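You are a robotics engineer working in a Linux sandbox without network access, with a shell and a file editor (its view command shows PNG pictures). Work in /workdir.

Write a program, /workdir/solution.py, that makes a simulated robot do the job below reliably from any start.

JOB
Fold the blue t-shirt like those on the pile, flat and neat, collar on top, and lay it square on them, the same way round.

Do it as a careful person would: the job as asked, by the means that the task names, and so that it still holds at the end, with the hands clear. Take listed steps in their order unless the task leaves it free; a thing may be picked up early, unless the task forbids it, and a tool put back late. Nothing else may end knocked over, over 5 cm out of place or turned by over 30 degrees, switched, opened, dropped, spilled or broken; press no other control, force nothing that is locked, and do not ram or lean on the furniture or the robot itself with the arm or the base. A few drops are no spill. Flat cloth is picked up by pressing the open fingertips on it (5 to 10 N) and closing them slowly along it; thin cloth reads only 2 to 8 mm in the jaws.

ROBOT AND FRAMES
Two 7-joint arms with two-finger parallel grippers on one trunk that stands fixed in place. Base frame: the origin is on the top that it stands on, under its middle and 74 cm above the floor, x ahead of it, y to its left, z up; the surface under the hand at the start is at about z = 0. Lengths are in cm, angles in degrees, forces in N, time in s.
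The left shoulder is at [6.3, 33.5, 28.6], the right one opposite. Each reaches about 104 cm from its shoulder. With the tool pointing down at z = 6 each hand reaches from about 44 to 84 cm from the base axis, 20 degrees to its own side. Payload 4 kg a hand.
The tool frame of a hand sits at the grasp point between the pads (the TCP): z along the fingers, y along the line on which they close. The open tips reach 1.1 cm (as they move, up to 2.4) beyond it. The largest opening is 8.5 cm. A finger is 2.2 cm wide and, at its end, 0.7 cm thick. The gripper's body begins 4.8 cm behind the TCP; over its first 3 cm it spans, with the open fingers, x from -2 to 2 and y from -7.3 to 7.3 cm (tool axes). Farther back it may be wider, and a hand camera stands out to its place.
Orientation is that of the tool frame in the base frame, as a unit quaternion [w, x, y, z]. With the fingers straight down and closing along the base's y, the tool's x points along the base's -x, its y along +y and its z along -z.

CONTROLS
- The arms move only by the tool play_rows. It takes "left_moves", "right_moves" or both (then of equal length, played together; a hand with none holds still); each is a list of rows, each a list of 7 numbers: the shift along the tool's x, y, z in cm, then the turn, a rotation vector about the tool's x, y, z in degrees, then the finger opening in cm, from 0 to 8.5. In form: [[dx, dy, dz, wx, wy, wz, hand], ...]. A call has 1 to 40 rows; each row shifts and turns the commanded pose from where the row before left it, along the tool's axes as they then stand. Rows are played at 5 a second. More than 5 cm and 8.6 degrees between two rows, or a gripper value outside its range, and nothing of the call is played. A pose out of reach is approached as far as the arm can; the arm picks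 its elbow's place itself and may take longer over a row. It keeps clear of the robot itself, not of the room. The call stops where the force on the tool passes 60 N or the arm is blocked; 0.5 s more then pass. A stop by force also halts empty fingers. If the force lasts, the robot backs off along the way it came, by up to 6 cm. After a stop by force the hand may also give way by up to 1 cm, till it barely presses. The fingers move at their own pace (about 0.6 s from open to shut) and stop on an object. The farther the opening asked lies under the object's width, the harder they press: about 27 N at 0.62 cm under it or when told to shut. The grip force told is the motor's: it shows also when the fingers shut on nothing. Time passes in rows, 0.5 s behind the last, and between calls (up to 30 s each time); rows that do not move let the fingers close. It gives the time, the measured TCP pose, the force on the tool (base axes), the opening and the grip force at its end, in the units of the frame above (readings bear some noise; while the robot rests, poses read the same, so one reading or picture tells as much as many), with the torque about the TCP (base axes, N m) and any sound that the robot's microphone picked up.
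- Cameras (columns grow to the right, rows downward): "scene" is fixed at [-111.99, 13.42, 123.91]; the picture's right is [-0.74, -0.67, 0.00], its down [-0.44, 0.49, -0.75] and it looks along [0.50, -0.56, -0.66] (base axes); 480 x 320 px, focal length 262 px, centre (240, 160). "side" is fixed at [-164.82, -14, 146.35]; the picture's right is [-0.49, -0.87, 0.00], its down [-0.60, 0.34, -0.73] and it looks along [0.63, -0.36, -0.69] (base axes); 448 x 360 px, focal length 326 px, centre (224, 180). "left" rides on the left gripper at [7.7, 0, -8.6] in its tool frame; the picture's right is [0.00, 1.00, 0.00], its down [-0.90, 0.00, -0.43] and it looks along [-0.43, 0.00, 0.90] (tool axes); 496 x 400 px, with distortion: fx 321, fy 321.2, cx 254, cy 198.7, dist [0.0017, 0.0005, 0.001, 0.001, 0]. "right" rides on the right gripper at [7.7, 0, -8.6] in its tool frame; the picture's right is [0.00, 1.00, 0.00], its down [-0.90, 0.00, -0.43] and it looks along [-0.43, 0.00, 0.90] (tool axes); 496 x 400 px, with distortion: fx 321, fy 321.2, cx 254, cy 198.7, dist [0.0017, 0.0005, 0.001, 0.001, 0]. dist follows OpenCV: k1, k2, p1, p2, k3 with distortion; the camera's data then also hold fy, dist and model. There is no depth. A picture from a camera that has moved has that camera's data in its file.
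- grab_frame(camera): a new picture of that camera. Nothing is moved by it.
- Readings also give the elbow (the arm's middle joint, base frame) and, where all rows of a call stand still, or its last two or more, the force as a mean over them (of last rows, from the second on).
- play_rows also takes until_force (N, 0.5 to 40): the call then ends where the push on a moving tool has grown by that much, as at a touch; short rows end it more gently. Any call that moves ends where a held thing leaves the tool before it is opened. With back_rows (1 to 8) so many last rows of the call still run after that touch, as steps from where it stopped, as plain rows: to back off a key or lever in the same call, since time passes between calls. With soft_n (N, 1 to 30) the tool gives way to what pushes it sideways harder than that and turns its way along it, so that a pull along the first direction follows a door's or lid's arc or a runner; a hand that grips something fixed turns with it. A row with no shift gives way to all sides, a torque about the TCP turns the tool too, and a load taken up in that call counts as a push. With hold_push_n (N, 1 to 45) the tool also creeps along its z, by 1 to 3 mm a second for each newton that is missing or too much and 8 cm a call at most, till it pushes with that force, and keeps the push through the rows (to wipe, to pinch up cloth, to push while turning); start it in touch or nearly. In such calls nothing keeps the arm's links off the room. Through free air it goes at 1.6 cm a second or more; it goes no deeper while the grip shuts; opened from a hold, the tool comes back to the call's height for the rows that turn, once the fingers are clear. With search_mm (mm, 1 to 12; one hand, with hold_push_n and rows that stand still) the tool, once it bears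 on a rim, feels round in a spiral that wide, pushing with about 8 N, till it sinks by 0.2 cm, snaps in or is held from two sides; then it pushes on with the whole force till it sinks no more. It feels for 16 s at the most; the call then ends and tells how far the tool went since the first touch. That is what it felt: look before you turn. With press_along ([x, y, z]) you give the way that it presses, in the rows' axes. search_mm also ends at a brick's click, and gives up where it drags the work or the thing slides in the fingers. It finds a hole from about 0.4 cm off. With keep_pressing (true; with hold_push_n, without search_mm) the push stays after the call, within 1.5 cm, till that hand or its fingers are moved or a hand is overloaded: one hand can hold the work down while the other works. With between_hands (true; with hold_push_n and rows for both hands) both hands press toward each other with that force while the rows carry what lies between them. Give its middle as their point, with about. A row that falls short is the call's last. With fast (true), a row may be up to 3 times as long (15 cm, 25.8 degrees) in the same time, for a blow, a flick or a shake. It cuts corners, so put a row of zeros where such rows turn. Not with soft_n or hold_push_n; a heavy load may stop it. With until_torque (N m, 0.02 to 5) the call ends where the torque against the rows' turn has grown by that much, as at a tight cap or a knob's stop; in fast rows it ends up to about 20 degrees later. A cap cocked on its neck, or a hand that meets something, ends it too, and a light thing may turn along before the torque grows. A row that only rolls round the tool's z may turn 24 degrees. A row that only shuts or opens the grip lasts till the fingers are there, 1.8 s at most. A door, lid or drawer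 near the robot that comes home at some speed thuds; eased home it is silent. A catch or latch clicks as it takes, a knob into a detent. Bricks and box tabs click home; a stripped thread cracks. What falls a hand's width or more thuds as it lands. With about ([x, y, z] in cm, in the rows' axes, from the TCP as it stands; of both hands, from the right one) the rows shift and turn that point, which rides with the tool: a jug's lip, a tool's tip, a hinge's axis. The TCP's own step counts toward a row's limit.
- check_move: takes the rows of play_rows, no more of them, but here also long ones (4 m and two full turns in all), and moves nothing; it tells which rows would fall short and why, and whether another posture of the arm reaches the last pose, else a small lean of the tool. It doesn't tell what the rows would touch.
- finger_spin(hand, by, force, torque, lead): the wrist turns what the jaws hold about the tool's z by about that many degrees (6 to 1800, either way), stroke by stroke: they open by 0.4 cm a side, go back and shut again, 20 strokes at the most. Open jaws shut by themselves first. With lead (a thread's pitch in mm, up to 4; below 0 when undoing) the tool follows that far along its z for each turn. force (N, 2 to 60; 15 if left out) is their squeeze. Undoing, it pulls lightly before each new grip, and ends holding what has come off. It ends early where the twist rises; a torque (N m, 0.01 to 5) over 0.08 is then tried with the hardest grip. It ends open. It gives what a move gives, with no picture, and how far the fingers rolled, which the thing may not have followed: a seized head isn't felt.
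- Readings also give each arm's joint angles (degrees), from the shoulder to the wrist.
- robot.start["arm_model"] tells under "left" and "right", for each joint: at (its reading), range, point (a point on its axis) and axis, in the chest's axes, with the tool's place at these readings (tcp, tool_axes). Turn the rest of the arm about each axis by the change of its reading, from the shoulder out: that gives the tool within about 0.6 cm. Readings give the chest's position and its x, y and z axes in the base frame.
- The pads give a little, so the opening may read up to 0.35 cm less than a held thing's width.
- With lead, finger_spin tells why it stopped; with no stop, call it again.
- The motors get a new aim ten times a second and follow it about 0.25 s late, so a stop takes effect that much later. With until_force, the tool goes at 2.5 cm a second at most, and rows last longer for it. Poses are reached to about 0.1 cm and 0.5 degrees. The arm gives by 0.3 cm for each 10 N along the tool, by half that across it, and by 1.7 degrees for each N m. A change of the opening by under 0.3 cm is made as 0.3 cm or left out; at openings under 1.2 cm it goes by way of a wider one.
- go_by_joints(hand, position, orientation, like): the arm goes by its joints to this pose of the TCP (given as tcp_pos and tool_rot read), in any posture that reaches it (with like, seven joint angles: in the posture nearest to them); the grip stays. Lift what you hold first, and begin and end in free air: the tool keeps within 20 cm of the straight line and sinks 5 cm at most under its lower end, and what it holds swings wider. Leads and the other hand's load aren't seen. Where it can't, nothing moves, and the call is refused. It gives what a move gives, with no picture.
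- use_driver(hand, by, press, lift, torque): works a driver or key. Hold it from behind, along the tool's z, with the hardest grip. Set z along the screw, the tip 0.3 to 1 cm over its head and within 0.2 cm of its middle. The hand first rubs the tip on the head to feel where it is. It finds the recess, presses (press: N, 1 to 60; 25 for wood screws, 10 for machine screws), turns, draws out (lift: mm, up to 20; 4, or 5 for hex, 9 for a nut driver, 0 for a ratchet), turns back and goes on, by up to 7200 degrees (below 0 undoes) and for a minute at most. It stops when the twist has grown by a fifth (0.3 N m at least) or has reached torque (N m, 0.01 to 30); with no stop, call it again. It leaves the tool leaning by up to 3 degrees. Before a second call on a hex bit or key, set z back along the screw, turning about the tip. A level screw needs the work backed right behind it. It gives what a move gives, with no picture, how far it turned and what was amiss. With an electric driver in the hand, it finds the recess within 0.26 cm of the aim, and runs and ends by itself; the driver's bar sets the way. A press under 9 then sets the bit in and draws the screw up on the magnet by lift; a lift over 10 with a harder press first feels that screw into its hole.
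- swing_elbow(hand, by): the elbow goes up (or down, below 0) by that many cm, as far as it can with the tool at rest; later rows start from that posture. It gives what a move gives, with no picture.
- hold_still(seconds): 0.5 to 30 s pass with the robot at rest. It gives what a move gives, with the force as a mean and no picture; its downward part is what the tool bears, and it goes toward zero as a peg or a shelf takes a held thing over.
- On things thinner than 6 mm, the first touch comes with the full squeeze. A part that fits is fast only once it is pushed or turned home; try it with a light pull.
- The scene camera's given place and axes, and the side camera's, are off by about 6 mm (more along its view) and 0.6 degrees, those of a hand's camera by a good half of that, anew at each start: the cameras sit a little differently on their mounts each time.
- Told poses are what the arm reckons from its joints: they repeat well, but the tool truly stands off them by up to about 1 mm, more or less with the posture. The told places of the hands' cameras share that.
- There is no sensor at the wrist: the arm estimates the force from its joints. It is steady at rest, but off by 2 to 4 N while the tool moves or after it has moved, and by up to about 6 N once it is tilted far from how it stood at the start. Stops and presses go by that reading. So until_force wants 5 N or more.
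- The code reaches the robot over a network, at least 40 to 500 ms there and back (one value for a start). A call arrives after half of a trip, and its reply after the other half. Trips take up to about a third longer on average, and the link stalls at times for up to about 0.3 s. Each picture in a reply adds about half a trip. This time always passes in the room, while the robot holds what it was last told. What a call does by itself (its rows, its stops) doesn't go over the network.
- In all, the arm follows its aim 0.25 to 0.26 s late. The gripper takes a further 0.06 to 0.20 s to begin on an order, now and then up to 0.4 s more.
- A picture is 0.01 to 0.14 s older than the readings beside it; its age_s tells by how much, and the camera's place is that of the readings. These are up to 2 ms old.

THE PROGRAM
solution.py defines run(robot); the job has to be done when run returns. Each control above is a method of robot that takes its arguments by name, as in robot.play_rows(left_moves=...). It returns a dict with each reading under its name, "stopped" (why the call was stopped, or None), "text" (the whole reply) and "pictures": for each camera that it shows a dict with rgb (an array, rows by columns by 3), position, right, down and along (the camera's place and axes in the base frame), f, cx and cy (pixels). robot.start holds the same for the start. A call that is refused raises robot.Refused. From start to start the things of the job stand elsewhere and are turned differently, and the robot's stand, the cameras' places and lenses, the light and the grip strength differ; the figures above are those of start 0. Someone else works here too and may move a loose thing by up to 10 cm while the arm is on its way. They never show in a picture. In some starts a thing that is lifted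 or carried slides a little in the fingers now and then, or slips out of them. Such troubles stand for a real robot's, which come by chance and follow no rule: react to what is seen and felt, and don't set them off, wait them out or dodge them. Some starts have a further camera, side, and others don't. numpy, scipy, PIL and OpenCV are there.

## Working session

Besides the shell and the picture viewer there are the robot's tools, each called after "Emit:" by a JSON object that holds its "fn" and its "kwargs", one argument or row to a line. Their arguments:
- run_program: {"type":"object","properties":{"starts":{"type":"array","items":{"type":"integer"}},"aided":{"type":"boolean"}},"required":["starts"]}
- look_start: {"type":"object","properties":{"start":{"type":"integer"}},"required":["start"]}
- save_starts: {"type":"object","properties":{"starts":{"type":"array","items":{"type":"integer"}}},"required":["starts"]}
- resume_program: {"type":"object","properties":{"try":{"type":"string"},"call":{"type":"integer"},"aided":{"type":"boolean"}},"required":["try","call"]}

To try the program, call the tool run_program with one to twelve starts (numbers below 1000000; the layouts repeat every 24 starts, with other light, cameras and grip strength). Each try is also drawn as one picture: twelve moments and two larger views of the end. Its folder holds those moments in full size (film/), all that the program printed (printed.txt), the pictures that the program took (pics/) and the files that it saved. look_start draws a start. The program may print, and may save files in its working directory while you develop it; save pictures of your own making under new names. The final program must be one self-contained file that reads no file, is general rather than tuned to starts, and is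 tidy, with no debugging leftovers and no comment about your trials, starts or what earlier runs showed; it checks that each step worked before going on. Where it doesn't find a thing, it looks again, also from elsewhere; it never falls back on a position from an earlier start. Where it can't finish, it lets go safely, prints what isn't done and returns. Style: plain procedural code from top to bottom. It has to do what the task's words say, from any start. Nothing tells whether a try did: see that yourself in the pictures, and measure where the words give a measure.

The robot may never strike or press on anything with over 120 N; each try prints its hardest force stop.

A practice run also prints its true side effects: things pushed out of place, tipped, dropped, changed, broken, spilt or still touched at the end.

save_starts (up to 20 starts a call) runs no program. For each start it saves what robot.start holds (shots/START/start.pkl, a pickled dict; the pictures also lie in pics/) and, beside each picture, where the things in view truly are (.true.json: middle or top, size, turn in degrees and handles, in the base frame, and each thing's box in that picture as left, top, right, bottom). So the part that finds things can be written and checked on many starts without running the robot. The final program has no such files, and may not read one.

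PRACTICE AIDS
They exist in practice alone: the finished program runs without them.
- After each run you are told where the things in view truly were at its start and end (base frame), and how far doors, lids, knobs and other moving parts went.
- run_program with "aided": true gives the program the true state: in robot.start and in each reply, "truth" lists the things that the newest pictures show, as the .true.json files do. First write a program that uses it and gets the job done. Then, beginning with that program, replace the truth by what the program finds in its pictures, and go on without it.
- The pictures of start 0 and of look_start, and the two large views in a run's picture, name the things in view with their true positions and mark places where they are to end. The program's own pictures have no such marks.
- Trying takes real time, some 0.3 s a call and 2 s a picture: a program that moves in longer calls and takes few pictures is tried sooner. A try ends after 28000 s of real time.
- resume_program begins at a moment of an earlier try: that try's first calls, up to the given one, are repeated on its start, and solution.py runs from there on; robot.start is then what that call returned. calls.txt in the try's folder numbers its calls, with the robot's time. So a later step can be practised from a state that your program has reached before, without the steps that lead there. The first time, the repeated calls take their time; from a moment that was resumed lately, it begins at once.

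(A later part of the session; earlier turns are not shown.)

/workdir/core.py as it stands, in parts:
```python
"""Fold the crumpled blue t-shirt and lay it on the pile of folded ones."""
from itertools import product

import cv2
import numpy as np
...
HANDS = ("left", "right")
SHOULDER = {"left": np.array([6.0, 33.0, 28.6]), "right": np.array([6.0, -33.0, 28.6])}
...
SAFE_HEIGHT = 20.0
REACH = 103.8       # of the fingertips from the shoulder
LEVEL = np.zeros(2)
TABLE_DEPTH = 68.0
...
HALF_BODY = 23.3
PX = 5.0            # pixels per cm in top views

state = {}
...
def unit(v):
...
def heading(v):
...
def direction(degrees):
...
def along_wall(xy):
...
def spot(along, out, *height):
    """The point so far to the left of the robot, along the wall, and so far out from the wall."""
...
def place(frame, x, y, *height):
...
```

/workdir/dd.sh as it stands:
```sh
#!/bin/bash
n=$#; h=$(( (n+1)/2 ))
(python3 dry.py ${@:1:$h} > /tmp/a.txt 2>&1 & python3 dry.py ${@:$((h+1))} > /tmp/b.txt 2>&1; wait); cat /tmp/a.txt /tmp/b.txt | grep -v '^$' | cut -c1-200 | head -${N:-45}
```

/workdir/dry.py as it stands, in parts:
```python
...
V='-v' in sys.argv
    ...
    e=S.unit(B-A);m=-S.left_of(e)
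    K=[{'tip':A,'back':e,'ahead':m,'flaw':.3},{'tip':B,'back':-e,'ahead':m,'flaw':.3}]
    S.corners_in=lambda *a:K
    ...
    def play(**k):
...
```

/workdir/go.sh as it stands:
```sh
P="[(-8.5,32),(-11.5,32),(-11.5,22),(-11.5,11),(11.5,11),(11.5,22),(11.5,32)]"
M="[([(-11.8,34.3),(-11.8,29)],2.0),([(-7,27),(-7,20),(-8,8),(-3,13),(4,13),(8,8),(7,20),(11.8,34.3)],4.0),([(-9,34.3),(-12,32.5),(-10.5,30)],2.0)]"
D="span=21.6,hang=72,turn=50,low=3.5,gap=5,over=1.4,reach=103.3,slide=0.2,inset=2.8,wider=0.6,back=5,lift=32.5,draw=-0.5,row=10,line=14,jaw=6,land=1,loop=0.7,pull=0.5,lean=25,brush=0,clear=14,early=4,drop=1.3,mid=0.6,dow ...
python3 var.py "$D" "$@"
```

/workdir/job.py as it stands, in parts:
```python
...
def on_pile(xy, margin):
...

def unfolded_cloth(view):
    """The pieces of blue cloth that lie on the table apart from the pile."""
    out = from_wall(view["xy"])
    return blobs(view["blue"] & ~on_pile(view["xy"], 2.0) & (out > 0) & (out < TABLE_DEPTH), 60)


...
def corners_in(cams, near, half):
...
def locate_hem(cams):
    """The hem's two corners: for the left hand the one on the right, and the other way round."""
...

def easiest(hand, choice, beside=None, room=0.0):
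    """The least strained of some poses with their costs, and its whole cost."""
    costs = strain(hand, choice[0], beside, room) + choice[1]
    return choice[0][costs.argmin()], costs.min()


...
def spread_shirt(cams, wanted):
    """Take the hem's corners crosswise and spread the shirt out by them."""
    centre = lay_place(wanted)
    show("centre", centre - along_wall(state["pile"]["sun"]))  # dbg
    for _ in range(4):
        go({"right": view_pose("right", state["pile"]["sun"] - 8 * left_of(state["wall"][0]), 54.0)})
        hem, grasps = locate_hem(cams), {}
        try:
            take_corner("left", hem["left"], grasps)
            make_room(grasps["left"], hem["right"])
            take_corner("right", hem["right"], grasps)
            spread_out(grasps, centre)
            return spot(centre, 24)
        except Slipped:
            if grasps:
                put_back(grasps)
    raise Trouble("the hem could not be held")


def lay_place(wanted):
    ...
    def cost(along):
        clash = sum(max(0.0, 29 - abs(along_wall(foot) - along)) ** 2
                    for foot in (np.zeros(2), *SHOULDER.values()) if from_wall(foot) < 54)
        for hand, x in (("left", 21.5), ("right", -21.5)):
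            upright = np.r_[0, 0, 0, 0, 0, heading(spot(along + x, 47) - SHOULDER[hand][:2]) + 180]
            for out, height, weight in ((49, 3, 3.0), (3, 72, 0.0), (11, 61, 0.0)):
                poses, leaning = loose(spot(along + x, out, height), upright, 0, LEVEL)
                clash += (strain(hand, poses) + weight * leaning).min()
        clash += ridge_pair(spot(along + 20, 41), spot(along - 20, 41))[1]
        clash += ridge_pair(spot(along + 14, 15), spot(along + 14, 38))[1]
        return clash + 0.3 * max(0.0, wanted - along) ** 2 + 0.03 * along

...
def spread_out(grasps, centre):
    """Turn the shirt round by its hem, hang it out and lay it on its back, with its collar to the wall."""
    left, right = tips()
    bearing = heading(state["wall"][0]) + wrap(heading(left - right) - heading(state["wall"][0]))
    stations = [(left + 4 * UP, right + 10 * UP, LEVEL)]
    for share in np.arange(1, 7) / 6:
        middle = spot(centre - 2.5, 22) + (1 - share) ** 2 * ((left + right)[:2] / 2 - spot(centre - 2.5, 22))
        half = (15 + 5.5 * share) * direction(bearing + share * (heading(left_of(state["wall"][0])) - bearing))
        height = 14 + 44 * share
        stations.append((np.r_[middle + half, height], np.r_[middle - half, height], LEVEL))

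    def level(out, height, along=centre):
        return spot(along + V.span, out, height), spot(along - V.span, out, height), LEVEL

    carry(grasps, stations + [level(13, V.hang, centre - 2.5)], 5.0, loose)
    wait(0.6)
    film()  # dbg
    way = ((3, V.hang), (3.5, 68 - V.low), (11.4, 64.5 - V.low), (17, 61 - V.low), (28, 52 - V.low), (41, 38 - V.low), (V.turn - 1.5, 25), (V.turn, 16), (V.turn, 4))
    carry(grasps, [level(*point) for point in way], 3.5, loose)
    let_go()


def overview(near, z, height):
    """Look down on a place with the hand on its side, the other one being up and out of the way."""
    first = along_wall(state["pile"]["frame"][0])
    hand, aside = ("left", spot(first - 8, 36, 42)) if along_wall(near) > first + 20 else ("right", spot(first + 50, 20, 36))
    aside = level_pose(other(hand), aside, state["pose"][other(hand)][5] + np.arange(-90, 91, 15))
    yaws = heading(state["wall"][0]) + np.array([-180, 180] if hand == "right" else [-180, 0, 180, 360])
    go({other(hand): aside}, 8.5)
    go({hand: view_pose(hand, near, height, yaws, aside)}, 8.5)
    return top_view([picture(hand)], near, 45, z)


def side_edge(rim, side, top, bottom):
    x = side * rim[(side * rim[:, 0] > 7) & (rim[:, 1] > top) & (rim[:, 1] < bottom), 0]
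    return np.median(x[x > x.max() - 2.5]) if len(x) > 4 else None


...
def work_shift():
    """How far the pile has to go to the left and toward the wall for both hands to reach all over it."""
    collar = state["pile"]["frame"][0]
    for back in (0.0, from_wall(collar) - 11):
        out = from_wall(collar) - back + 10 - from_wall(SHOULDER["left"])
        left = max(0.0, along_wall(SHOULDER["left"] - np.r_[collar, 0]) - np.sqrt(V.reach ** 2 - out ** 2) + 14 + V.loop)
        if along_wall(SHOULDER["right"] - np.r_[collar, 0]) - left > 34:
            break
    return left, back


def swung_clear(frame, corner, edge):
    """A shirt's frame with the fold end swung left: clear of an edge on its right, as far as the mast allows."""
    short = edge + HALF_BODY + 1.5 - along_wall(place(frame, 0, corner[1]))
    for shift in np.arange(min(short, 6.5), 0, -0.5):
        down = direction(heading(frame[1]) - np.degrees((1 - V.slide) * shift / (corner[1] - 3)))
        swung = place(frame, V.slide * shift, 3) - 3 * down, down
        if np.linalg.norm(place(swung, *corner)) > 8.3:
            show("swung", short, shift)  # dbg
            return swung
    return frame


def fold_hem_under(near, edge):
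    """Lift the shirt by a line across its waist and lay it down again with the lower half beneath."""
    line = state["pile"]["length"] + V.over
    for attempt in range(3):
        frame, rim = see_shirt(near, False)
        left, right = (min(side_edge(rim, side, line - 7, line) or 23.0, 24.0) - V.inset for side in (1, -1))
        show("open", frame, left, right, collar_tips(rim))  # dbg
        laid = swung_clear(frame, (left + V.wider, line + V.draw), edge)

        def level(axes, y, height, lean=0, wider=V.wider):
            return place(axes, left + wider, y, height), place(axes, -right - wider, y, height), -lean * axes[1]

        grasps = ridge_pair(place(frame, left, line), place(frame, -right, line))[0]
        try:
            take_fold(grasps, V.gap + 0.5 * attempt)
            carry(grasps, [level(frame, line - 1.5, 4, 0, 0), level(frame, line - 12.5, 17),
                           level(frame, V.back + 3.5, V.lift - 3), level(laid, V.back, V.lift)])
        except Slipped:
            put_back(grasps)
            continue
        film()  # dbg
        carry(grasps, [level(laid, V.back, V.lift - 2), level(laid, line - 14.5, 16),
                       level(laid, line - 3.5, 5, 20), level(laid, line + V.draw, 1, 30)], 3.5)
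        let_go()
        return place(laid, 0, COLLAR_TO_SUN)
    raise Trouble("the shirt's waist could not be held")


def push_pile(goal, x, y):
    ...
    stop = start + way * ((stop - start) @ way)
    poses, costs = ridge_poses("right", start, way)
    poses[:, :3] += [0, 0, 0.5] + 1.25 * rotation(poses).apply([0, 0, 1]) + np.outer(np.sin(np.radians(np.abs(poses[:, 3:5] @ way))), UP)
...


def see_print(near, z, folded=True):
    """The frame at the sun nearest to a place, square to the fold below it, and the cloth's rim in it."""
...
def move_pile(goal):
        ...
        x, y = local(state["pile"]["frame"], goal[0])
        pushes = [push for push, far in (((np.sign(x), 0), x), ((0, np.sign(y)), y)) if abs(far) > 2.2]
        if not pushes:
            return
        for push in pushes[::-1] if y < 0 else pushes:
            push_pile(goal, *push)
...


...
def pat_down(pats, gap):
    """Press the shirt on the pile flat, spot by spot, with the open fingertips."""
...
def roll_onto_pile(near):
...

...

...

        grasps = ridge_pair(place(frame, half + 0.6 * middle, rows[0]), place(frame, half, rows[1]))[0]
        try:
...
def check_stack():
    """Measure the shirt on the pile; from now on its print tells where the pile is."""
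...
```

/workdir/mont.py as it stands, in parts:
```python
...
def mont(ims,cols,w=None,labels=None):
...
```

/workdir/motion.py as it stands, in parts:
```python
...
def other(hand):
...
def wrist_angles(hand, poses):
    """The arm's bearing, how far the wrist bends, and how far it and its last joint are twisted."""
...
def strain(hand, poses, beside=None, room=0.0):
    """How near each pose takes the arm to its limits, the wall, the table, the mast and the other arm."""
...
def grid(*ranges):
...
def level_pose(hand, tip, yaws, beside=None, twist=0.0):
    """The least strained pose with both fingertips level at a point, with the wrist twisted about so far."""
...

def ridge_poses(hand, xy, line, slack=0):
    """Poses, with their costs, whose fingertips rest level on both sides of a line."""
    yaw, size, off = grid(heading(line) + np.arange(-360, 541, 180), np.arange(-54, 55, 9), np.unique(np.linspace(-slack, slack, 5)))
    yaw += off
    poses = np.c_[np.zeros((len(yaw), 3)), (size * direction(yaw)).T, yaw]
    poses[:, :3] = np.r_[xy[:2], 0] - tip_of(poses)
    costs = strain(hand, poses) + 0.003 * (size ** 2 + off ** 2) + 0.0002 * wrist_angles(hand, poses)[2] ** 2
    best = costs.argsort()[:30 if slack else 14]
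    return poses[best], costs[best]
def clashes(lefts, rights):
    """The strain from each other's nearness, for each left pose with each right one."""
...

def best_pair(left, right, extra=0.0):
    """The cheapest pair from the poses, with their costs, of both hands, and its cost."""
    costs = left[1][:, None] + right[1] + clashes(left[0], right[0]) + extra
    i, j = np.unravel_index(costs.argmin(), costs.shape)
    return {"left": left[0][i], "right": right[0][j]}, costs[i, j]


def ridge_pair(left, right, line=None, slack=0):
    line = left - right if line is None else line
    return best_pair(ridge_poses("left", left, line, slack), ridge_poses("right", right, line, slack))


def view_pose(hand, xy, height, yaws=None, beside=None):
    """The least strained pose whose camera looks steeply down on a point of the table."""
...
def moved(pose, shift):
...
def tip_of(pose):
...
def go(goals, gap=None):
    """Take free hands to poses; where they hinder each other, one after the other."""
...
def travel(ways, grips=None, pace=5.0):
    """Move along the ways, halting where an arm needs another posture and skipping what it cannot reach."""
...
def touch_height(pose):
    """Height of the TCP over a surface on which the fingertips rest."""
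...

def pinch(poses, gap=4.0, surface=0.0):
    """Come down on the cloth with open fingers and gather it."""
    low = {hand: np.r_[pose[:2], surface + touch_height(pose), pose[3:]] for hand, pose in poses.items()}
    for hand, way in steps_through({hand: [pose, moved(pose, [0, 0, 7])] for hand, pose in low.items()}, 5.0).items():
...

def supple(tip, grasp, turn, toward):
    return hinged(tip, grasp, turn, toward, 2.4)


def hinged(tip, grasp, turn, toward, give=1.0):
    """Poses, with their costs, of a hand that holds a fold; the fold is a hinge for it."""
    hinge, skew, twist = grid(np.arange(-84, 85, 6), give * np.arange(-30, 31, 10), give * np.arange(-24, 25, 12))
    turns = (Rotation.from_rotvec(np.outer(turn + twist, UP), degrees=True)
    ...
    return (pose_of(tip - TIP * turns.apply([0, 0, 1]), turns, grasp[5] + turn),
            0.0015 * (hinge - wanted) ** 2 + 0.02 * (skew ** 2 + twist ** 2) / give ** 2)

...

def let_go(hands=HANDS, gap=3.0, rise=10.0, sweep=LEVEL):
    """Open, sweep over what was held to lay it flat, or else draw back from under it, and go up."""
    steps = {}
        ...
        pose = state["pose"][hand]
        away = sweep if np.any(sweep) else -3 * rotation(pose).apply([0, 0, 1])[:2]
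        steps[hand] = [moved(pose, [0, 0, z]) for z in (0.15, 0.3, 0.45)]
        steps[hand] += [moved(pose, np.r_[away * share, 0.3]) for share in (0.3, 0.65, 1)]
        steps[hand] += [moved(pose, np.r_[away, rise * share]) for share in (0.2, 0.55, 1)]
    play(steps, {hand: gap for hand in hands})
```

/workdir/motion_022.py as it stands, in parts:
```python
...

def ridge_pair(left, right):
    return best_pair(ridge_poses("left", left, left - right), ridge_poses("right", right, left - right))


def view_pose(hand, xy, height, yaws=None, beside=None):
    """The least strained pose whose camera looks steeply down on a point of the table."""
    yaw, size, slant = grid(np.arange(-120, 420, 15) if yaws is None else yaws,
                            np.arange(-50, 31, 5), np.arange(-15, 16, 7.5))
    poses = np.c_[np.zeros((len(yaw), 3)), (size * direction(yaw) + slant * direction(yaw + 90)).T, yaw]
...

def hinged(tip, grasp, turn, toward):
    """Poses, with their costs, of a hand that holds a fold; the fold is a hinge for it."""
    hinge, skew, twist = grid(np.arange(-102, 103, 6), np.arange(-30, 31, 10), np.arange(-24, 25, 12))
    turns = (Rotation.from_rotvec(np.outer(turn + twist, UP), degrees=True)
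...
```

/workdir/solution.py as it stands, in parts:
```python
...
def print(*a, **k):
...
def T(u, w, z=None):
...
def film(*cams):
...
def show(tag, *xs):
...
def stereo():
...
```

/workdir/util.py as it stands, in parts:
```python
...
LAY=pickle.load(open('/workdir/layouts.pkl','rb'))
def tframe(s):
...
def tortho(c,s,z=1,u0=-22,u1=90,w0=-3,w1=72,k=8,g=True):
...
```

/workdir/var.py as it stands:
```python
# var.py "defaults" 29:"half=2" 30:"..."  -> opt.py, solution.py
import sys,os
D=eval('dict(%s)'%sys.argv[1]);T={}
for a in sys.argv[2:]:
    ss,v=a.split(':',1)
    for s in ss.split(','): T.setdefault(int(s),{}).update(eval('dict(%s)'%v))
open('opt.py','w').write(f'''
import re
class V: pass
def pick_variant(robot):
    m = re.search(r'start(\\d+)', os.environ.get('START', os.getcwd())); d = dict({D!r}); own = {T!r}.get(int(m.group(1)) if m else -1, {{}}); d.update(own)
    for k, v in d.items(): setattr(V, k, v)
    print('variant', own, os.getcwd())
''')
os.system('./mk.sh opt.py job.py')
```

View /workdir/v/a.png

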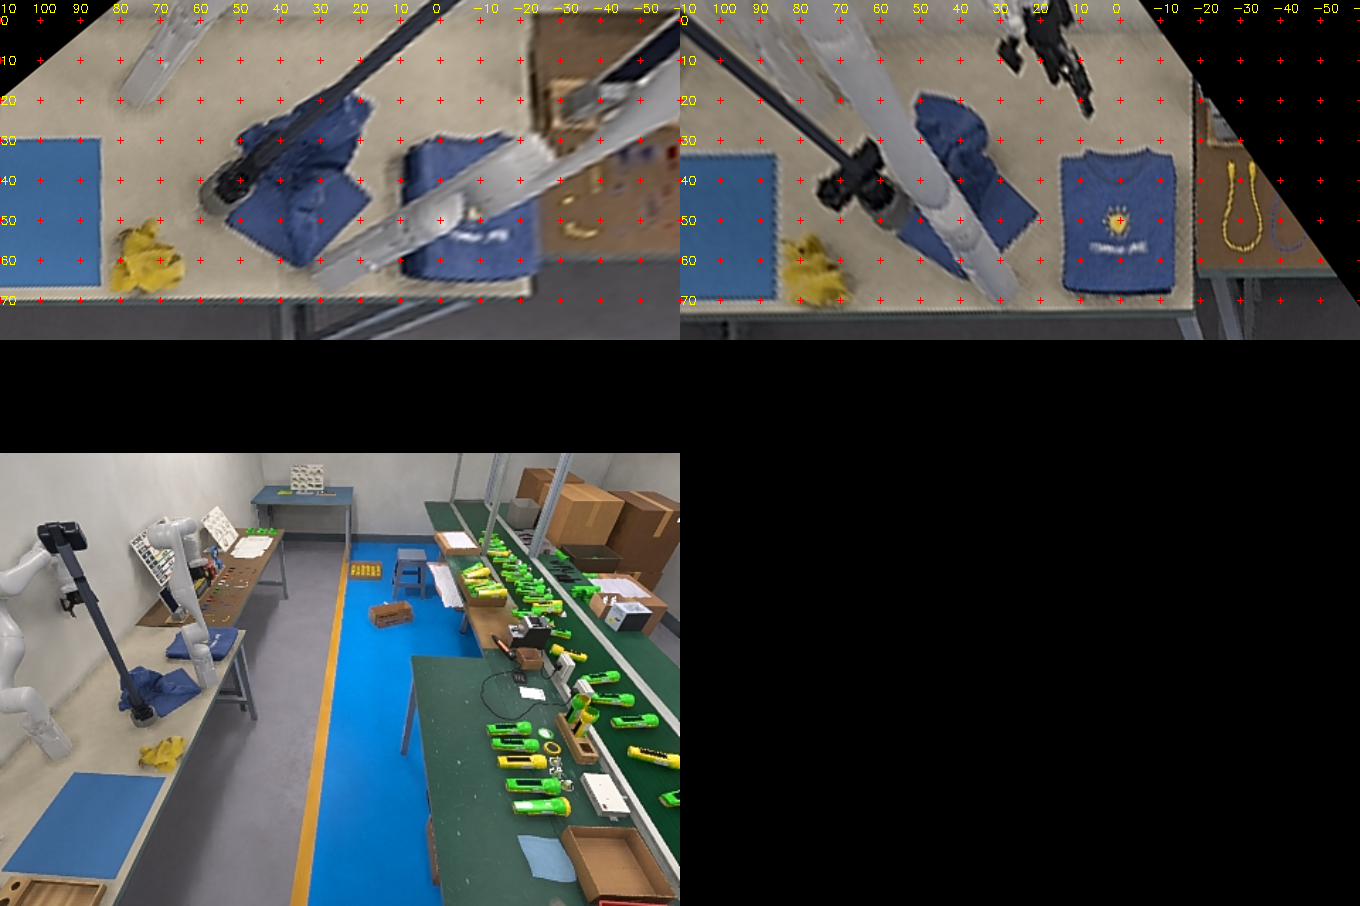

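```bash
cd /workdir && ls -d runs/*_start7 runs/*_start31 2>/dev/null; for d in $(ls -d runs/*_start7); do ls $d | tr '\n' ' '; echo; done; N=60 ./dd.sh 7 31; sed -n '/^def arcs/,/^def steps_through/p' motion.py
```

```text
runs/019_start7
runs/041_start7
calls.txt cam01.pkl cam02.pkl cam03.pkl cam04.pkl film film.png pics printed.txt solution.py 
pics 
===== 7 B
* shift 0.0 * centre 27.0 * wait 15 
   !! fold_onto_pile>spread_shirt>take_corner>pinch {'rmast': 1.9} EXC FellShort("a place is out of the arms' reach")
Traceback (most recent call last):
  File "/workdir/solution.py", line 1392, in run
    fold_onto_pile()
    ~~~~~~~~~~~~~~^^
  File "/workdir/solution.py", line 1365, in fold_onto_pile
    near = fold_hem_under(spread_shirt(cams, edge + 26), edge)
                          ~~~~~~~~~~~~^^^^^^^^^^^^^^^^^
  File "/workdir/solution.py", line 1070, in spread_shirt
    spread_out(grasps, centre)
    ~~~~~~~~~~^^^^^^^^^^^^^^^^
  File "/workdir/solution.py", line 1109, in spread_out
    carry(grasps, stations + [level(13, V.hang, centre - 2.5)], 5.0, loose)
    ~~~~~^^^^^^^^^^^^^^^^^^^^^^^^^^^^^^^^^^^^^^^^^^^^^^^^^^^^^^^^^^^^^^^^^^
  File "/workdir/solution.py", line 790, in carry
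    travel(plan(choices), None, pace)
           ~~~~^^^^^^^^^
  File "/workdir/solution.py", line 477, in plan
    raise FellShort("a place is out of the arms' reach")
solution.FellShort: a place is out of the arms' reach
   !! put_down>carry {'rmast': 6.5} 
   !! put_down>let_go {'rmast': 0.5} 
 sim t 43 postures 1 cpu 6
===== 31 B
* shift 0.0 * centre 26.0 * wait 15 
   !! fold_onto_pile>spread_shirt>take_corner>pinch {'rmast': 1.9} EXC FellShort("a place is out of the arms' reach")
Traceback (most recent call last):
  File "/workdir/solution.py", line 1392, in run
    fold_onto_pile()
    ~~~~~~~~~~~~~~^^
  File "/workdir/solution.py", line 1365, in fold_onto_pile
    near = fold_hem_under(spread_shirt(cams, edge + 26), edge)
                          ~~~~~~~~~~~~^^^^^^^^^^^^^^^^^
  File "/workdir/solution.py", line 1070, in spread_shirt
    spread_out(grasps, centre)
    ~~~~~~~~~~^^^^^^^^^^^^^^^^
  File "/workdir/solution.py", line 1109, in spread_out
    carry(grasps, stations + [level(13, V.hang, centre - 2.5)], 5.0, loose)
    ~~~~~^^^^^^^^^^^^^^^^^^^^^^^^^^^^^^^^^^^^^^^^^^^^^^^^^^^^^^^^^^^^^^^^^^
  File "/workdir/solution.py", line 790, in carry
    travel(plan(choices), None, pace)
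           ~~~~^^^^^^^^^
  File "/workdir/solution.py", line 477, in plan
    raise FellShort("a place is out of the arms' reach")
solution.FellShort: a place is out of the arms' reach
   !! put_down>carry {'rmast': 4.5} 
   !! put_down>let_go {'rmast': 1.0} 
 sim t 38 postures 1 cpu 6
def arcs(goals):
    """Sets of poses, with their costs, along arcs about the shoulders."""
    count = 2 + int(max(np.linalg.norm((goal - state["pose"][hand]) * [1, 1, 1, 0.3, 0.3, 0.2])
                        for hand, goal in goals.items()) / 9)
    choices = {}
    for hand, goal in goals.items():
        start, shoulder = state["pose"][hand], SHOULDER[hand][:2]
        radii = [np.linalg.norm(pose[:2] - shoulder) for pose in (start, goal)]
        bearings = [heading(pose[:2] - shoulder) for pose in (start, goal)]
        farther, higher, lean_x, lean_y = grid([-15, -7, 0, 7, 15], [0, 8, 18], *[[-45, -28, -13, 0, 13, 28, 45]] * 2)
        choices[hand] = []
        for share in np.arange(1, count) / count:
            out = direction(np.interp(share, [0, 1], bearings))
            pose = np.r_[shoulder + np.interp(share, [0, 1], radii) * out, (start + share * (goal - start))[2:]]
            pose[2] = max(pose[2], min(SAFE_HEIGHT, start[2] + 9 * count * share, goal[2] + 9 * count * (1 - share)))
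            detour = np.c_[np.outer(farther, out), higher, lean_x, lean_y, 0 * higher]
            choices[hand].append((pose + detour, 0.2 * ((detour * CHANGE) ** 2).sum(1)))
        choices[hand].append((goal[None], 0.0))
    return choices


def go(goals, gap=None):
    """Take free hands to poses; where they hinder each other, one after the other."""
    for group in (goals, *[[hand] for hand in goals], goals):
        try:
            travel(plan(arcs({hand: goals[hand] for hand in group})), None if gap is None else dict.fromkeys(group, gap), 10.0)
        except FellShort:
            log("short")  # dbg
        if all(np.linalg.norm((goal - state["pose"][hand])[:3]) < 3 for hand, goal in goals.items()):
            return
    raise Trouble("a place is out of the arms' reach")


def steps_through(ways, pace):
```

```bash
cd /workdir && python3 - <<'E'
from util import *
ims=[]
for i in (1,2,3,4):
    c=pickle.load(open(f'runs/019_start7/cam0{i}.pkl','rb'))[0];ims.append(tortho(c,7,0,-20,80,0,72,6))
cv2.imwrite('v/a.png',mont(ims,2))
E
```

```text
(no output)
```

View /workdir/v/a.png

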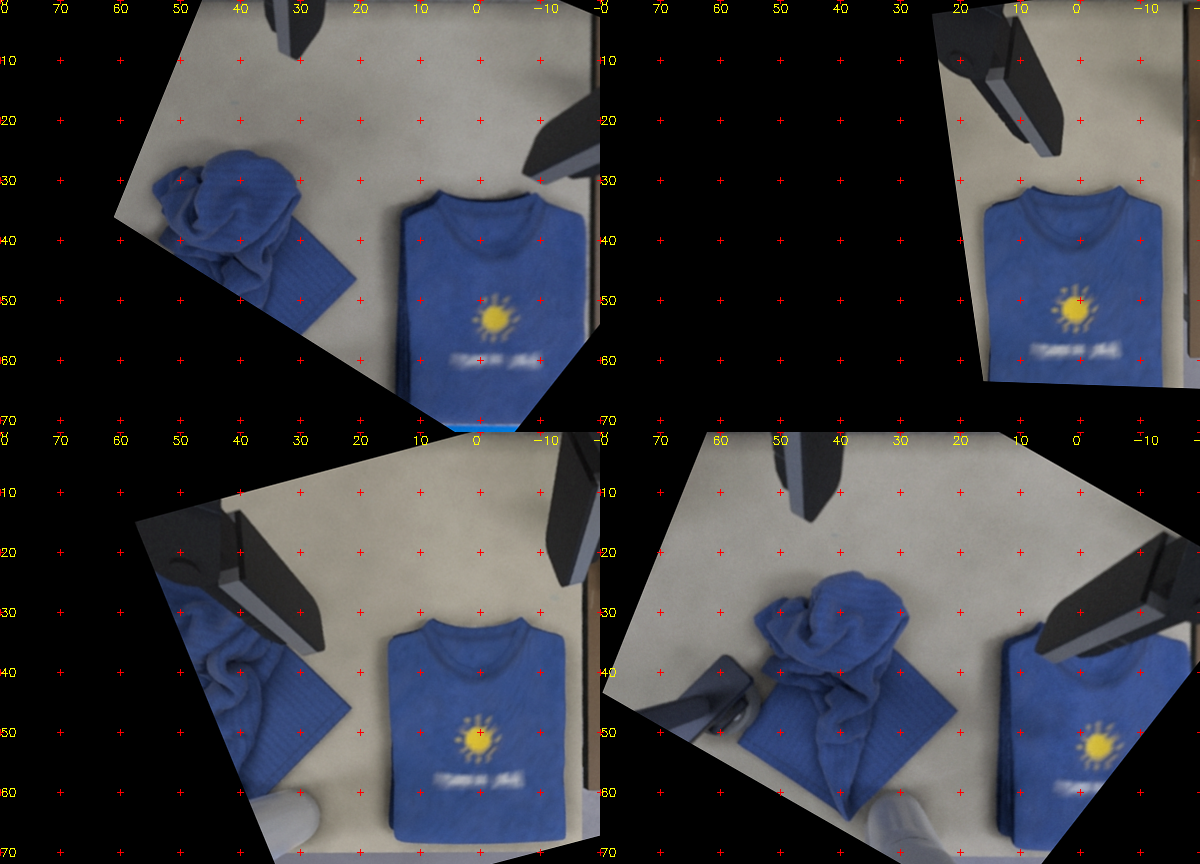

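```bash
cd /workdir && cp job.py job_040.py && cp motion.py motion_040.py && python3 - <<'E'
s=open('job.py').read();m=open('motion.py').read()
def rep(s,a,b):
    assert s.count(a)==1,(s.count(a),a);return s.replace(a,b)
s=rep(s,'''def unfolded_cloth(view):''','''def above(xy, height):
    """The point so high over the table or, where that lies, over the pile."""
    return np.r_[xy, height + state["top"] * on_pile(xy, 1.0)]


def unfolded_cloth(view):''')
s=rep(s,'''def easiest(hand''','''def draw_off_mast(corner):
    """Drag a corner away from the mast, by a pinch well inside it."""
    inward = unit(corner["back"] + corner["ahead"])
    grasp = level_pose("left", np.r_[corner["tip"] + 11 * inward, 0], np.arange(-120, 400, 10), state["pose"]["right"])
    go({"left": moved(grasp, [0, 0, 9])}, 4.0)
    pinch({"left": grasp})
    travel({"left": [moved(state["pose"]["left"], np.r_[V.drag * inward, 0.5])]}, None, 2.0)
    let_go(["left"])


def easiest(hand''')
s=rep(s,'''    for _ in range(4):
        go({"right": view_pose''','''    for _ in range(5):
        go({"right": view_pose''')
s=rep(s,'''        hem, grasps = locate_hem(cams), {}
''','''        hem, grasps = locate_hem(cams), {}
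        if np.linalg.norm(hem["right"]["tip"]) < 11:
            draw_off_mast(hem["right"])
            continue
''')
s=rep(s,'''        return spot(along + V.span, out, height), spot(along - V.span, out, height), LEVEL''','''        return above(spot(along + V.span, out), height), above(spot(along - V.span, out), height), LEVEL''')
s=rep(s,'''    x = side * rim[(side * rim[:, 0] > 7) & (rim[:, 1] > top) & (rim[:, 1] < bottom), 0]
    return np.median(x[x > x.max() - 2.5]) if len(x) > 4 else None''','''    """How far to one side the shirt reaches between two heights; a safe guess where that does not show."""
    x = side * rim[(side * rim[:, 0] > 7) & (rim[:, 1] > top) & (rim[:, 1] < bottom), 0]
    if len(x) < 5 or x.max() > HALF_BODY + 5:
        return HALF_BODY - 2
    return min(np.median(x[x > x.max() - 2.5]), HALF_BODY + 0.7)''')
s=rep(s,'''(min(side_edge(rim, side, line - 7, line) or 23.0, 24.0) - V.inset for''','''(side_edge(rim, side, line - 7, line) - V.inset for''')
s=rep(s,'''return place(axes, left + wider, y, height), place(axes, -right - wider, y, height), -lean * axes[1]''','''return (*[above(place(axes, x, y), height) for x in (left + wider, -right - wider)], -lean * axes[1])''')
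s=rep(s,'''ridge_pair(place(frame, left, line), place(frame, -right, line))[0]''','''ridge_pair(*level(frame, line, 0, 0, 0)[:2])[0]''')
s=rep(s,'''spread_shirt(cams, edge + 26), edge)''','''spread_shirt(cams, edge + 26), edge if left > 2.2 else -np.inf)''')
s=rep(s,'''    for shift in np.arange(min(short, 6.5), 0, -0.5):''','''    for shift in np.arange(np.clip(short, 0, 6.5), 0, -0.5):''')
# heights come with the points
s=rep(s,'ridge_poses("right", start, way)','ridge_poses("right", np.r_[start, 0], way)')
s=rep(s,'ridge_pair(spot(along + 20, 41), spot(along - 20, 41))','ridge_pair(spot(along + 20, 41, 0), spot(along - 20, 41, 0))')
s=rep(s,'ridge_pair(spot(along + 14, 15), spot(along + 14, 38))','ridge_pair(spot(along + 14, 15, 0), spot(along + 14, 38, 0))')
s=rep(s,'place(frame, half + 0.6 * middle, rows[0]), place(frame, half, rows[1]))','place(frame, half + 0.6 * middle, rows[0], 0), place(frame, half, rows[1], 0))')
m=rep(m,'''def ridge_poses(hand, xy, line, slack=0):
    """Poses, with their costs, whose fingertips rest level on both sides of a line."""
    yaw, size, off = grid(heading(line) + np.arange(-360, 541, 180), np.arange(-54, 55, 9), np.unique(np.linspace(-slack, slack, 5)))
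    yaw += off
    poses = np.c_[np.zeros((len(yaw), 3)), (size * direction(yaw)).T, yaw]
    poses[:, :3] = np.r_[xy[:2], 0] - tip_of(poses)
    costs = strain(hand, poses) + 0.003 * (size ** 2 + off ** 2) + 0.0002 * wrist_angles(hand, poses)[2] ** 2
    best = costs.argsort()[:30 if slack else 14]''','''def ridge_poses(hand, tip, line):
    """Poses, with their costs, whose fingertips rest level on both sides of a line through a point."""
    yaw, size = grid(heading(line) + np.arange(-360, 541, 180), np.arange(-54, 55, 9))
    poses = np.c_[np.zeros((len(yaw), 3)), (size * direction(yaw)).T, yaw]
    poses[:, :3] = tip - tip_of(poses)
    costs = strain(hand, poses) + 0.003 * size ** 2 + 0.0002 * wrist_angles(hand, poses)[2] ** 2
    best = costs.argsort()[:14]''')
m=rep(m,'''def best_pair(left, right, extra=0.0):
    """The cheapest pair from the poses, with their costs, of both hands, and its cost."""
    costs = left[1][:, None] + right[1] + clashes(left[0], right[0]) + extra
    i, j = np.unravel_index(costs.argmin(), costs.shape)
    return {"left": left[0][i], "right": right[0][j]}, costs[i, j]


def ridge_pair(left, right, line=None, slack=0):
    line = left - right if line is None else line
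    return best_pair(ridge_poses("left", left, line, slack), ridge_poses("right", right, line, slack))
''','''def ridge_pair(left, right):
    """The cheapest grasps of both hands at two points of a fold line, and their cost."""
    lefts, left_costs = ridge_poses("left", left, left - right)
    rights, right_costs = ridge_poses("right", right, left - right)
    costs = left_costs[:, None] + right_costs + clashes(lefts, rights)
    i, j = np.unravel_index(costs.argmin(), costs.shape)
    return {"left": lefts[i], "right": rights[j]}, costs[i, j]
''')
m=rep(m,'def pinch(poses, gap=4.0, surface=0.0):','def pinch(poses, gap=4.0):')
m=rep(m,'np.r_[pose[:2], surface + touch_height(pose), pose[3:]]','np.r_[pose[:2], tip_of(pose)[2] + touch_height(pose), pose[3:]]')
m=rep(m,'''def supple(tip, grasp, turn, toward):
    return hinged(tip, grasp, turn, toward, 2.4)


def hinged(tip, grasp, turn, toward, give=1.0):''','''def hinged(tip, grasp, turn, toward):''')
m=rep(m,'give * np.arange(-30, 31, 10), give * np.arange(-24, 25, 12)','np.arange(-30, 31, 10), np.arange(-24, 25, 12)')
m=rep(m,' / give ** 2)',')')
m=rep(m,'''def let_go(hands=HANDS, gap=3.0, rise=10.0, sweep=LEVEL):
    """Open, sweep over what was held to lay it flat, or else draw back from under it, and go up."""''','''def let_go(hands=HANDS):
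    """Open, draw back from under what was held, and go up."""''')
m=rep(m,'sweep if np.any(sweep) else -3 *','-3 *');m=rep(m,'np.r_[away, rise * share]) for share in (0.2, 0.55, 1)]','np.r_[away, z]) for z in (2, 5.5, 10)]');m=rep(m,'play(steps, {hand: gap for hand in hands})','play(steps, dict.fromkeys(hands, 3.0))')
# patting: the left hand goes aside first
s=rep(s,'''def overview(near, z, height):
    """Look down on a place with the hand on its side, the other one being up and out of the way."""
    first = along_wall(state["pile"]["frame"][0])
    hand, aside = ("left", spot(first - 8, 36, 42)) if along_wall(near) > first + 20 else ("right", spot(first + 50, 20, 36))
    aside = level_pose(other(hand), aside, state["pose"][other(hand)][5] + np.arange(-90, 91, 15))
    yaws = heading(state["wall"][0]) + np.array([-180, 180] if hand == "right" else [-180, 0, 180, 360])
    go({other(hand): aside}, 8.5)
''','''def step_aside(hand):
    """Take a hand up and out of the other one's way."""
    first = along_wall(state["pile"]["frame"][0])
    tip = spot(first - 8, 36, 42) if hand == "right" else spot(first + 50, 20, 36)
    go({hand: level_pose(hand, tip, state["pose"][hand][5] + np.arange(-90, 91, 15))}, 8.5)


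def overview(near, z, height):
    """Look down on a place with the hand on its side."""
    hand = "left" if along_wall(near - state["pile"]["frame"][0]) > 20 else "right"
    yaws = heading(state["wall"][0]) + np.array([-180, 180] if hand == "right" else [-180, 0, 180, 360])
    step_aside(other(hand))
''')
s=rep(s,'view_pose(hand, near, height, yaws, aside)','view_pose(hand, near, height, yaws, state["pose"][other(hand)])')
s=rep(s,'''    film()  # dbg
    pat_down(V.pats, 4.0)
    film()  # dbg
    see_print(place(pile["frame"], 0, 18), 5); show("end", pile["frame"])  # dbg
    for pats, gap in V.more:
        pat_down(pats, gap)
        film(); show("patted")  # dbg
    neat = check_stack()
    stereo()  # dbg
''','''    film()  # dbg
    step_aside("left")
    pat_down(FLAT_PATS, 4.0)
    pat_down(CORNER_PATS, 2.0)
    neat = check_stack()
    film()  # dbg
''')
s=rep(s,'''        for push in pushes[::-1] if y < 0 else pushes:''','''        step_aside("left")
        for push in pushes[::-1] if y < 0 else pushes:''')
open('job.py','w').write(s);open('motion.py','w').write(m)
c=open('core.py').read()
c=rep(c,'from itertools import product\n\n','');c=rep(c,'REACH = 103.8       # of the fingertips from the shoulder\n','')
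c=rep(c,'PX = 5.0 ','''FLAT_PATS = ((-8.5, 32), (-11.5, 32), (-11.5, 22), (-7, 27), (-7, 19), (-11.5, 11), (-8, 7.5), (-3, 13), (4, 13),
             (8, 7.5), (11.5, 11), (7, 20), (11.5, 22), (11.5, 33))
CORNER_PATS = ((-11.8, 34.3), (-11.8, 29), (-9, 34.3), (-12, 32.5), (-10.5, 30), (-11, 33.5))
PX = 5.0 ''')
open('core.py','w').write(c)
g=open('go.sh').read().split('\n');g=[l for l in g if not l.startswith(('P=','M='))];g='\n'.join(g).replace(',pats=$P,more=$M',',drag=10').replace('brush=0,','').replace('span=21.6','span=21.3');open('go.sh','w').write(g)
d=open('dry.py').read()
d=rep(d,'''    K=[{'tip':A,'back':e,'ahead':m,'flaw':.3},{'tip':B,'back':-e,'ahead':m,'flaw':.3}]''','''    h=S.heading(e);D=S.direction
    K=[{'tip':A,'back':D(h-40),'ahead':D(h+50),'flaw':.3},{'tip':B,'back':D(h+220),'ahead':D(h+130),'flaw':.3}]
    if not hasattr(S,'dom'): S.dom=S.draw_off_mast
    def dom(c): S.dom(c);c['tip']=c['tip']+S.V.drag*S.unit(c['back']+c['ahead'])
    S.draw_off_mast=dom''')
open('dry.py','w').write(d)
E
cat go.sh; bash go.sh; python3 - <<'E'
import solution as S,pickle,numpy as np
from util import *
c=pickle.load(open('runs/019_start7/cam04.pkl','rb'))[0];T=tframe(7);n=S.direction(45);S.state['wall']=(n,45.)
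P=LAY[7]['pile'];d=-S.direction(P['yaw']+90);S.state['pile']={'frame':(np.array(P['centre'][:2])-17.4*d,d),'width':27.2,'length':35.1}
for k in S.corners_in([c],T(40,40,0)[:2],45): print(k)
print([t for t in json.load(open('shots/7/pics/000_scene.true.json'))['things'] if t['name']=='blue t-shirt'][0]['own_corners'])
E
N=60 ./dd.sh 7 31
```

```text
D="span=21.3,hang=72,turn=50,low=3.5,gap=5,over=1.4,reach=103.3,slide=0.2,inset=2.8,wider=0.6,back=5,lift=32.5,draw=-0.5,row=10,line=14,jaw=6,land=1,loop=0.7,pull=0.5,lean=25,clear=14,early=4,drop=1.3,mid=0.6,down=-1.2,stereo=1,sag=1,skew=2.5,skew2=5.2,press=0.7,drag=10"
python3 var.py "$D" "$@"
{'tip': array([ 25.70126266, -27.69207344]), 'back': array([-0.99994145,  0.01082153]), 'ahead': array([4.57661685e-30, 1.00000000e+00]), 'index': np.int64(187), 'flaw': np.float64(0.3050394935808253)}
{'tip': array([-3.67847663, -5.84206963]), 'back': array([0.98257572, 0.18586272]), 'ahead': array([ 0.19805583, -0.98019074]), 'index': np.int64(500), 'flaw': np.float64(0.8996584188926369)}
[[25.9, -27.4, 0.2], [-3.8, -5.5, 0.2], [18.0, 5.5, 0.1], [26.3, -3.5, 0.1]]
===== 7 B
* shift 0.0 * centre 27.0 * wait 15 
   !! fold_onto_pile>spread_shirt>take_corner>go {'rmast': 0.5} 
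   !! fold_onto_pile>spread_shirt>spread_out>carry {'rmiss': 0.7} 
   !! fold_onto_pile>move_pile>push_pile>go {'rwall': 1.0} 
   !! fold_onto_pile>move_pile>push_pile {'rwall': 1.0} 
 sim t 207 postures 2 cpu 16
===== 31 B
* shift 0.0 * centre 26.0 * wait 15 
   !! fold_onto_pile>spread_shirt>take_corner>go {'rmast': 0.5} 
   !! fold_onto_pile>move_pile>push_pile>go {'rwall': 1.0} 
   !! fold_onto_pile>move_pile>push_pile {'rwall': 1.0} 
 sim t 211 postures 3 cpu 16
```

```bash
cd /workdir && python3 - <<'E'
s=open('job.py').read()
s=s.replace('''        if along_wall(SHOULDER["right"] - np.r_[collar, 0]) - left > 34:''','''        if left < PILE_PLAY or along_wall(SHOULDER["right"] - np.r_[collar, 0]) - left > 34:''').replace('left > 2.2','left > PILE_PLAY').replace('abs(far) > 2.2','abs(far) > PILE_PLAY')
open('job.py','w').write(s)
c=open('core.py').read().replace('FLAT_PATS = ','PILE_PLAY = 2.2     # the pile is not pushed for less\nFLAT_PATS = ');open('core.py','w').write(c)
E
bash go.sh; N=60 ./dd.sh 7 31; python3 dry.py -v 7 | grep -E "plan|\*|!!" | cut -c1-220
```

```text
===== 7 B
* shift 0.0 * centre 27.0 * wait 15 
   !! fold_onto_pile>spread_shirt>take_corner>go {'rmast': 0.5} 
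   !! fold_onto_pile>roll_onto_pile>carry {'rq6': 2.6} 
 sim t 182 postures 3 cpu 15
===== 31 B
* shift 0.0 * centre 26.0 * wait 15 
   !! fold_onto_pile>spread_shirt>take_corner>go {'rmast': 0.5} 
   !! fold_onto_pile>roll_onto_pile>carry {'rq6': 2.2} 
 sim t 183 postures 3 cpu 15
   * pile {'frame': ('F', [0.5, 31.7], 1.5), 'sun': [-0.0, 50.6], 'width': 27.2, 'length': 35.1} 3.91
   * shift 0.0 0.0
   * centre 26.68
   * corners [[[20.8, 45.6], 0.3], [[57.3, 51.4], 0.3]]
   * corners [[[20.8, 45.6], 0.3], [[47.3, 50.7], 0.3]]
   * corner [0.0, 0.0]
   * wait 15
   !! fold_onto_pile>spread_shirt>take_corner>go {'rmast': 0.5} [7s t=51.7] play  l:[29.6, 40.8, 14.2] [-30, -30, 45] F[0, 0, 0] o0.36 r:[47.1, 52.5, 15.5] [15, -3, 240] F[0, 0, 0] o8.5
   * corner [0.0, 0.0]
   plan left [0, 0, 0, 0, 0, 0, 0, 0, 0, 0, 0, 0, 0, 0, 7, 17] worst [46.9, 14.5, 73.2] [ 60.   0. 171.]
   plan left [17, 5, 3, 3, 7, 8, 1, 1, 0, 0, 0, 0, 0, 0, 0, 0, 0, 0, 0] worst [48.1, 9.5, 73.2] [ 60.   0. 171.]
   * open ('F', [26.6, 6.0], 0.0) 20.5 20.5 None
   * pile ('F', [0.5, 31.7], 1.5)
   * shirt ('F', [26.6, 6.0], 0.0) 36.0 None
   plan right [0, 0, 0, 0, 0, 0, 0, 1, 0, 0, 5, 13, 11] worst [10.6, 58.6, 53.4] [  2. -15. 225.]
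   !! fold_onto_pile>roll_onto_pile>carry {'rq6': 2.6} [14s t=133.9] play  l:[10.2, 41.2, 54.3] [27, -40, 222] F[0, 0, 0] o0.36 r:[8.4, 63.7, 55.0] [2, -15, 225] F[0, 0, 0] o0.36
   * end ('F', [0.5, 31.7], 1.5)
   * stack [-0.0, 18.9] 0.0 [9.7, 1.8]
   * end ('F', [0.5, 31.7], 1.5)
```

```bash
cd /workdir && bash go.sh 73,74,77,81,79,127:"skew=3.3,skew2=6.2" 75,74,78,81,103,127:"row=9.3" 73,76,78,81,55,79:"mid=-1.2" && N=30 ./dd.sh 1 2
```

```text
===== 1 A
* shift 10.0 * centre 55.0 * wait 45 
   !! fold_onto_pile>move_pile>push_pile>go {'rwall': 1.0} 
   !! fold_onto_pile>move_pile>push_pile {'rwall': 1.0} 
 sim t 223 postures 2 cpu 16
===== 2 B
* shift 17.0 * centre 49.0 * wait 30 * swung 7.0 
 sim t 193 postures 0 cpu 15
```

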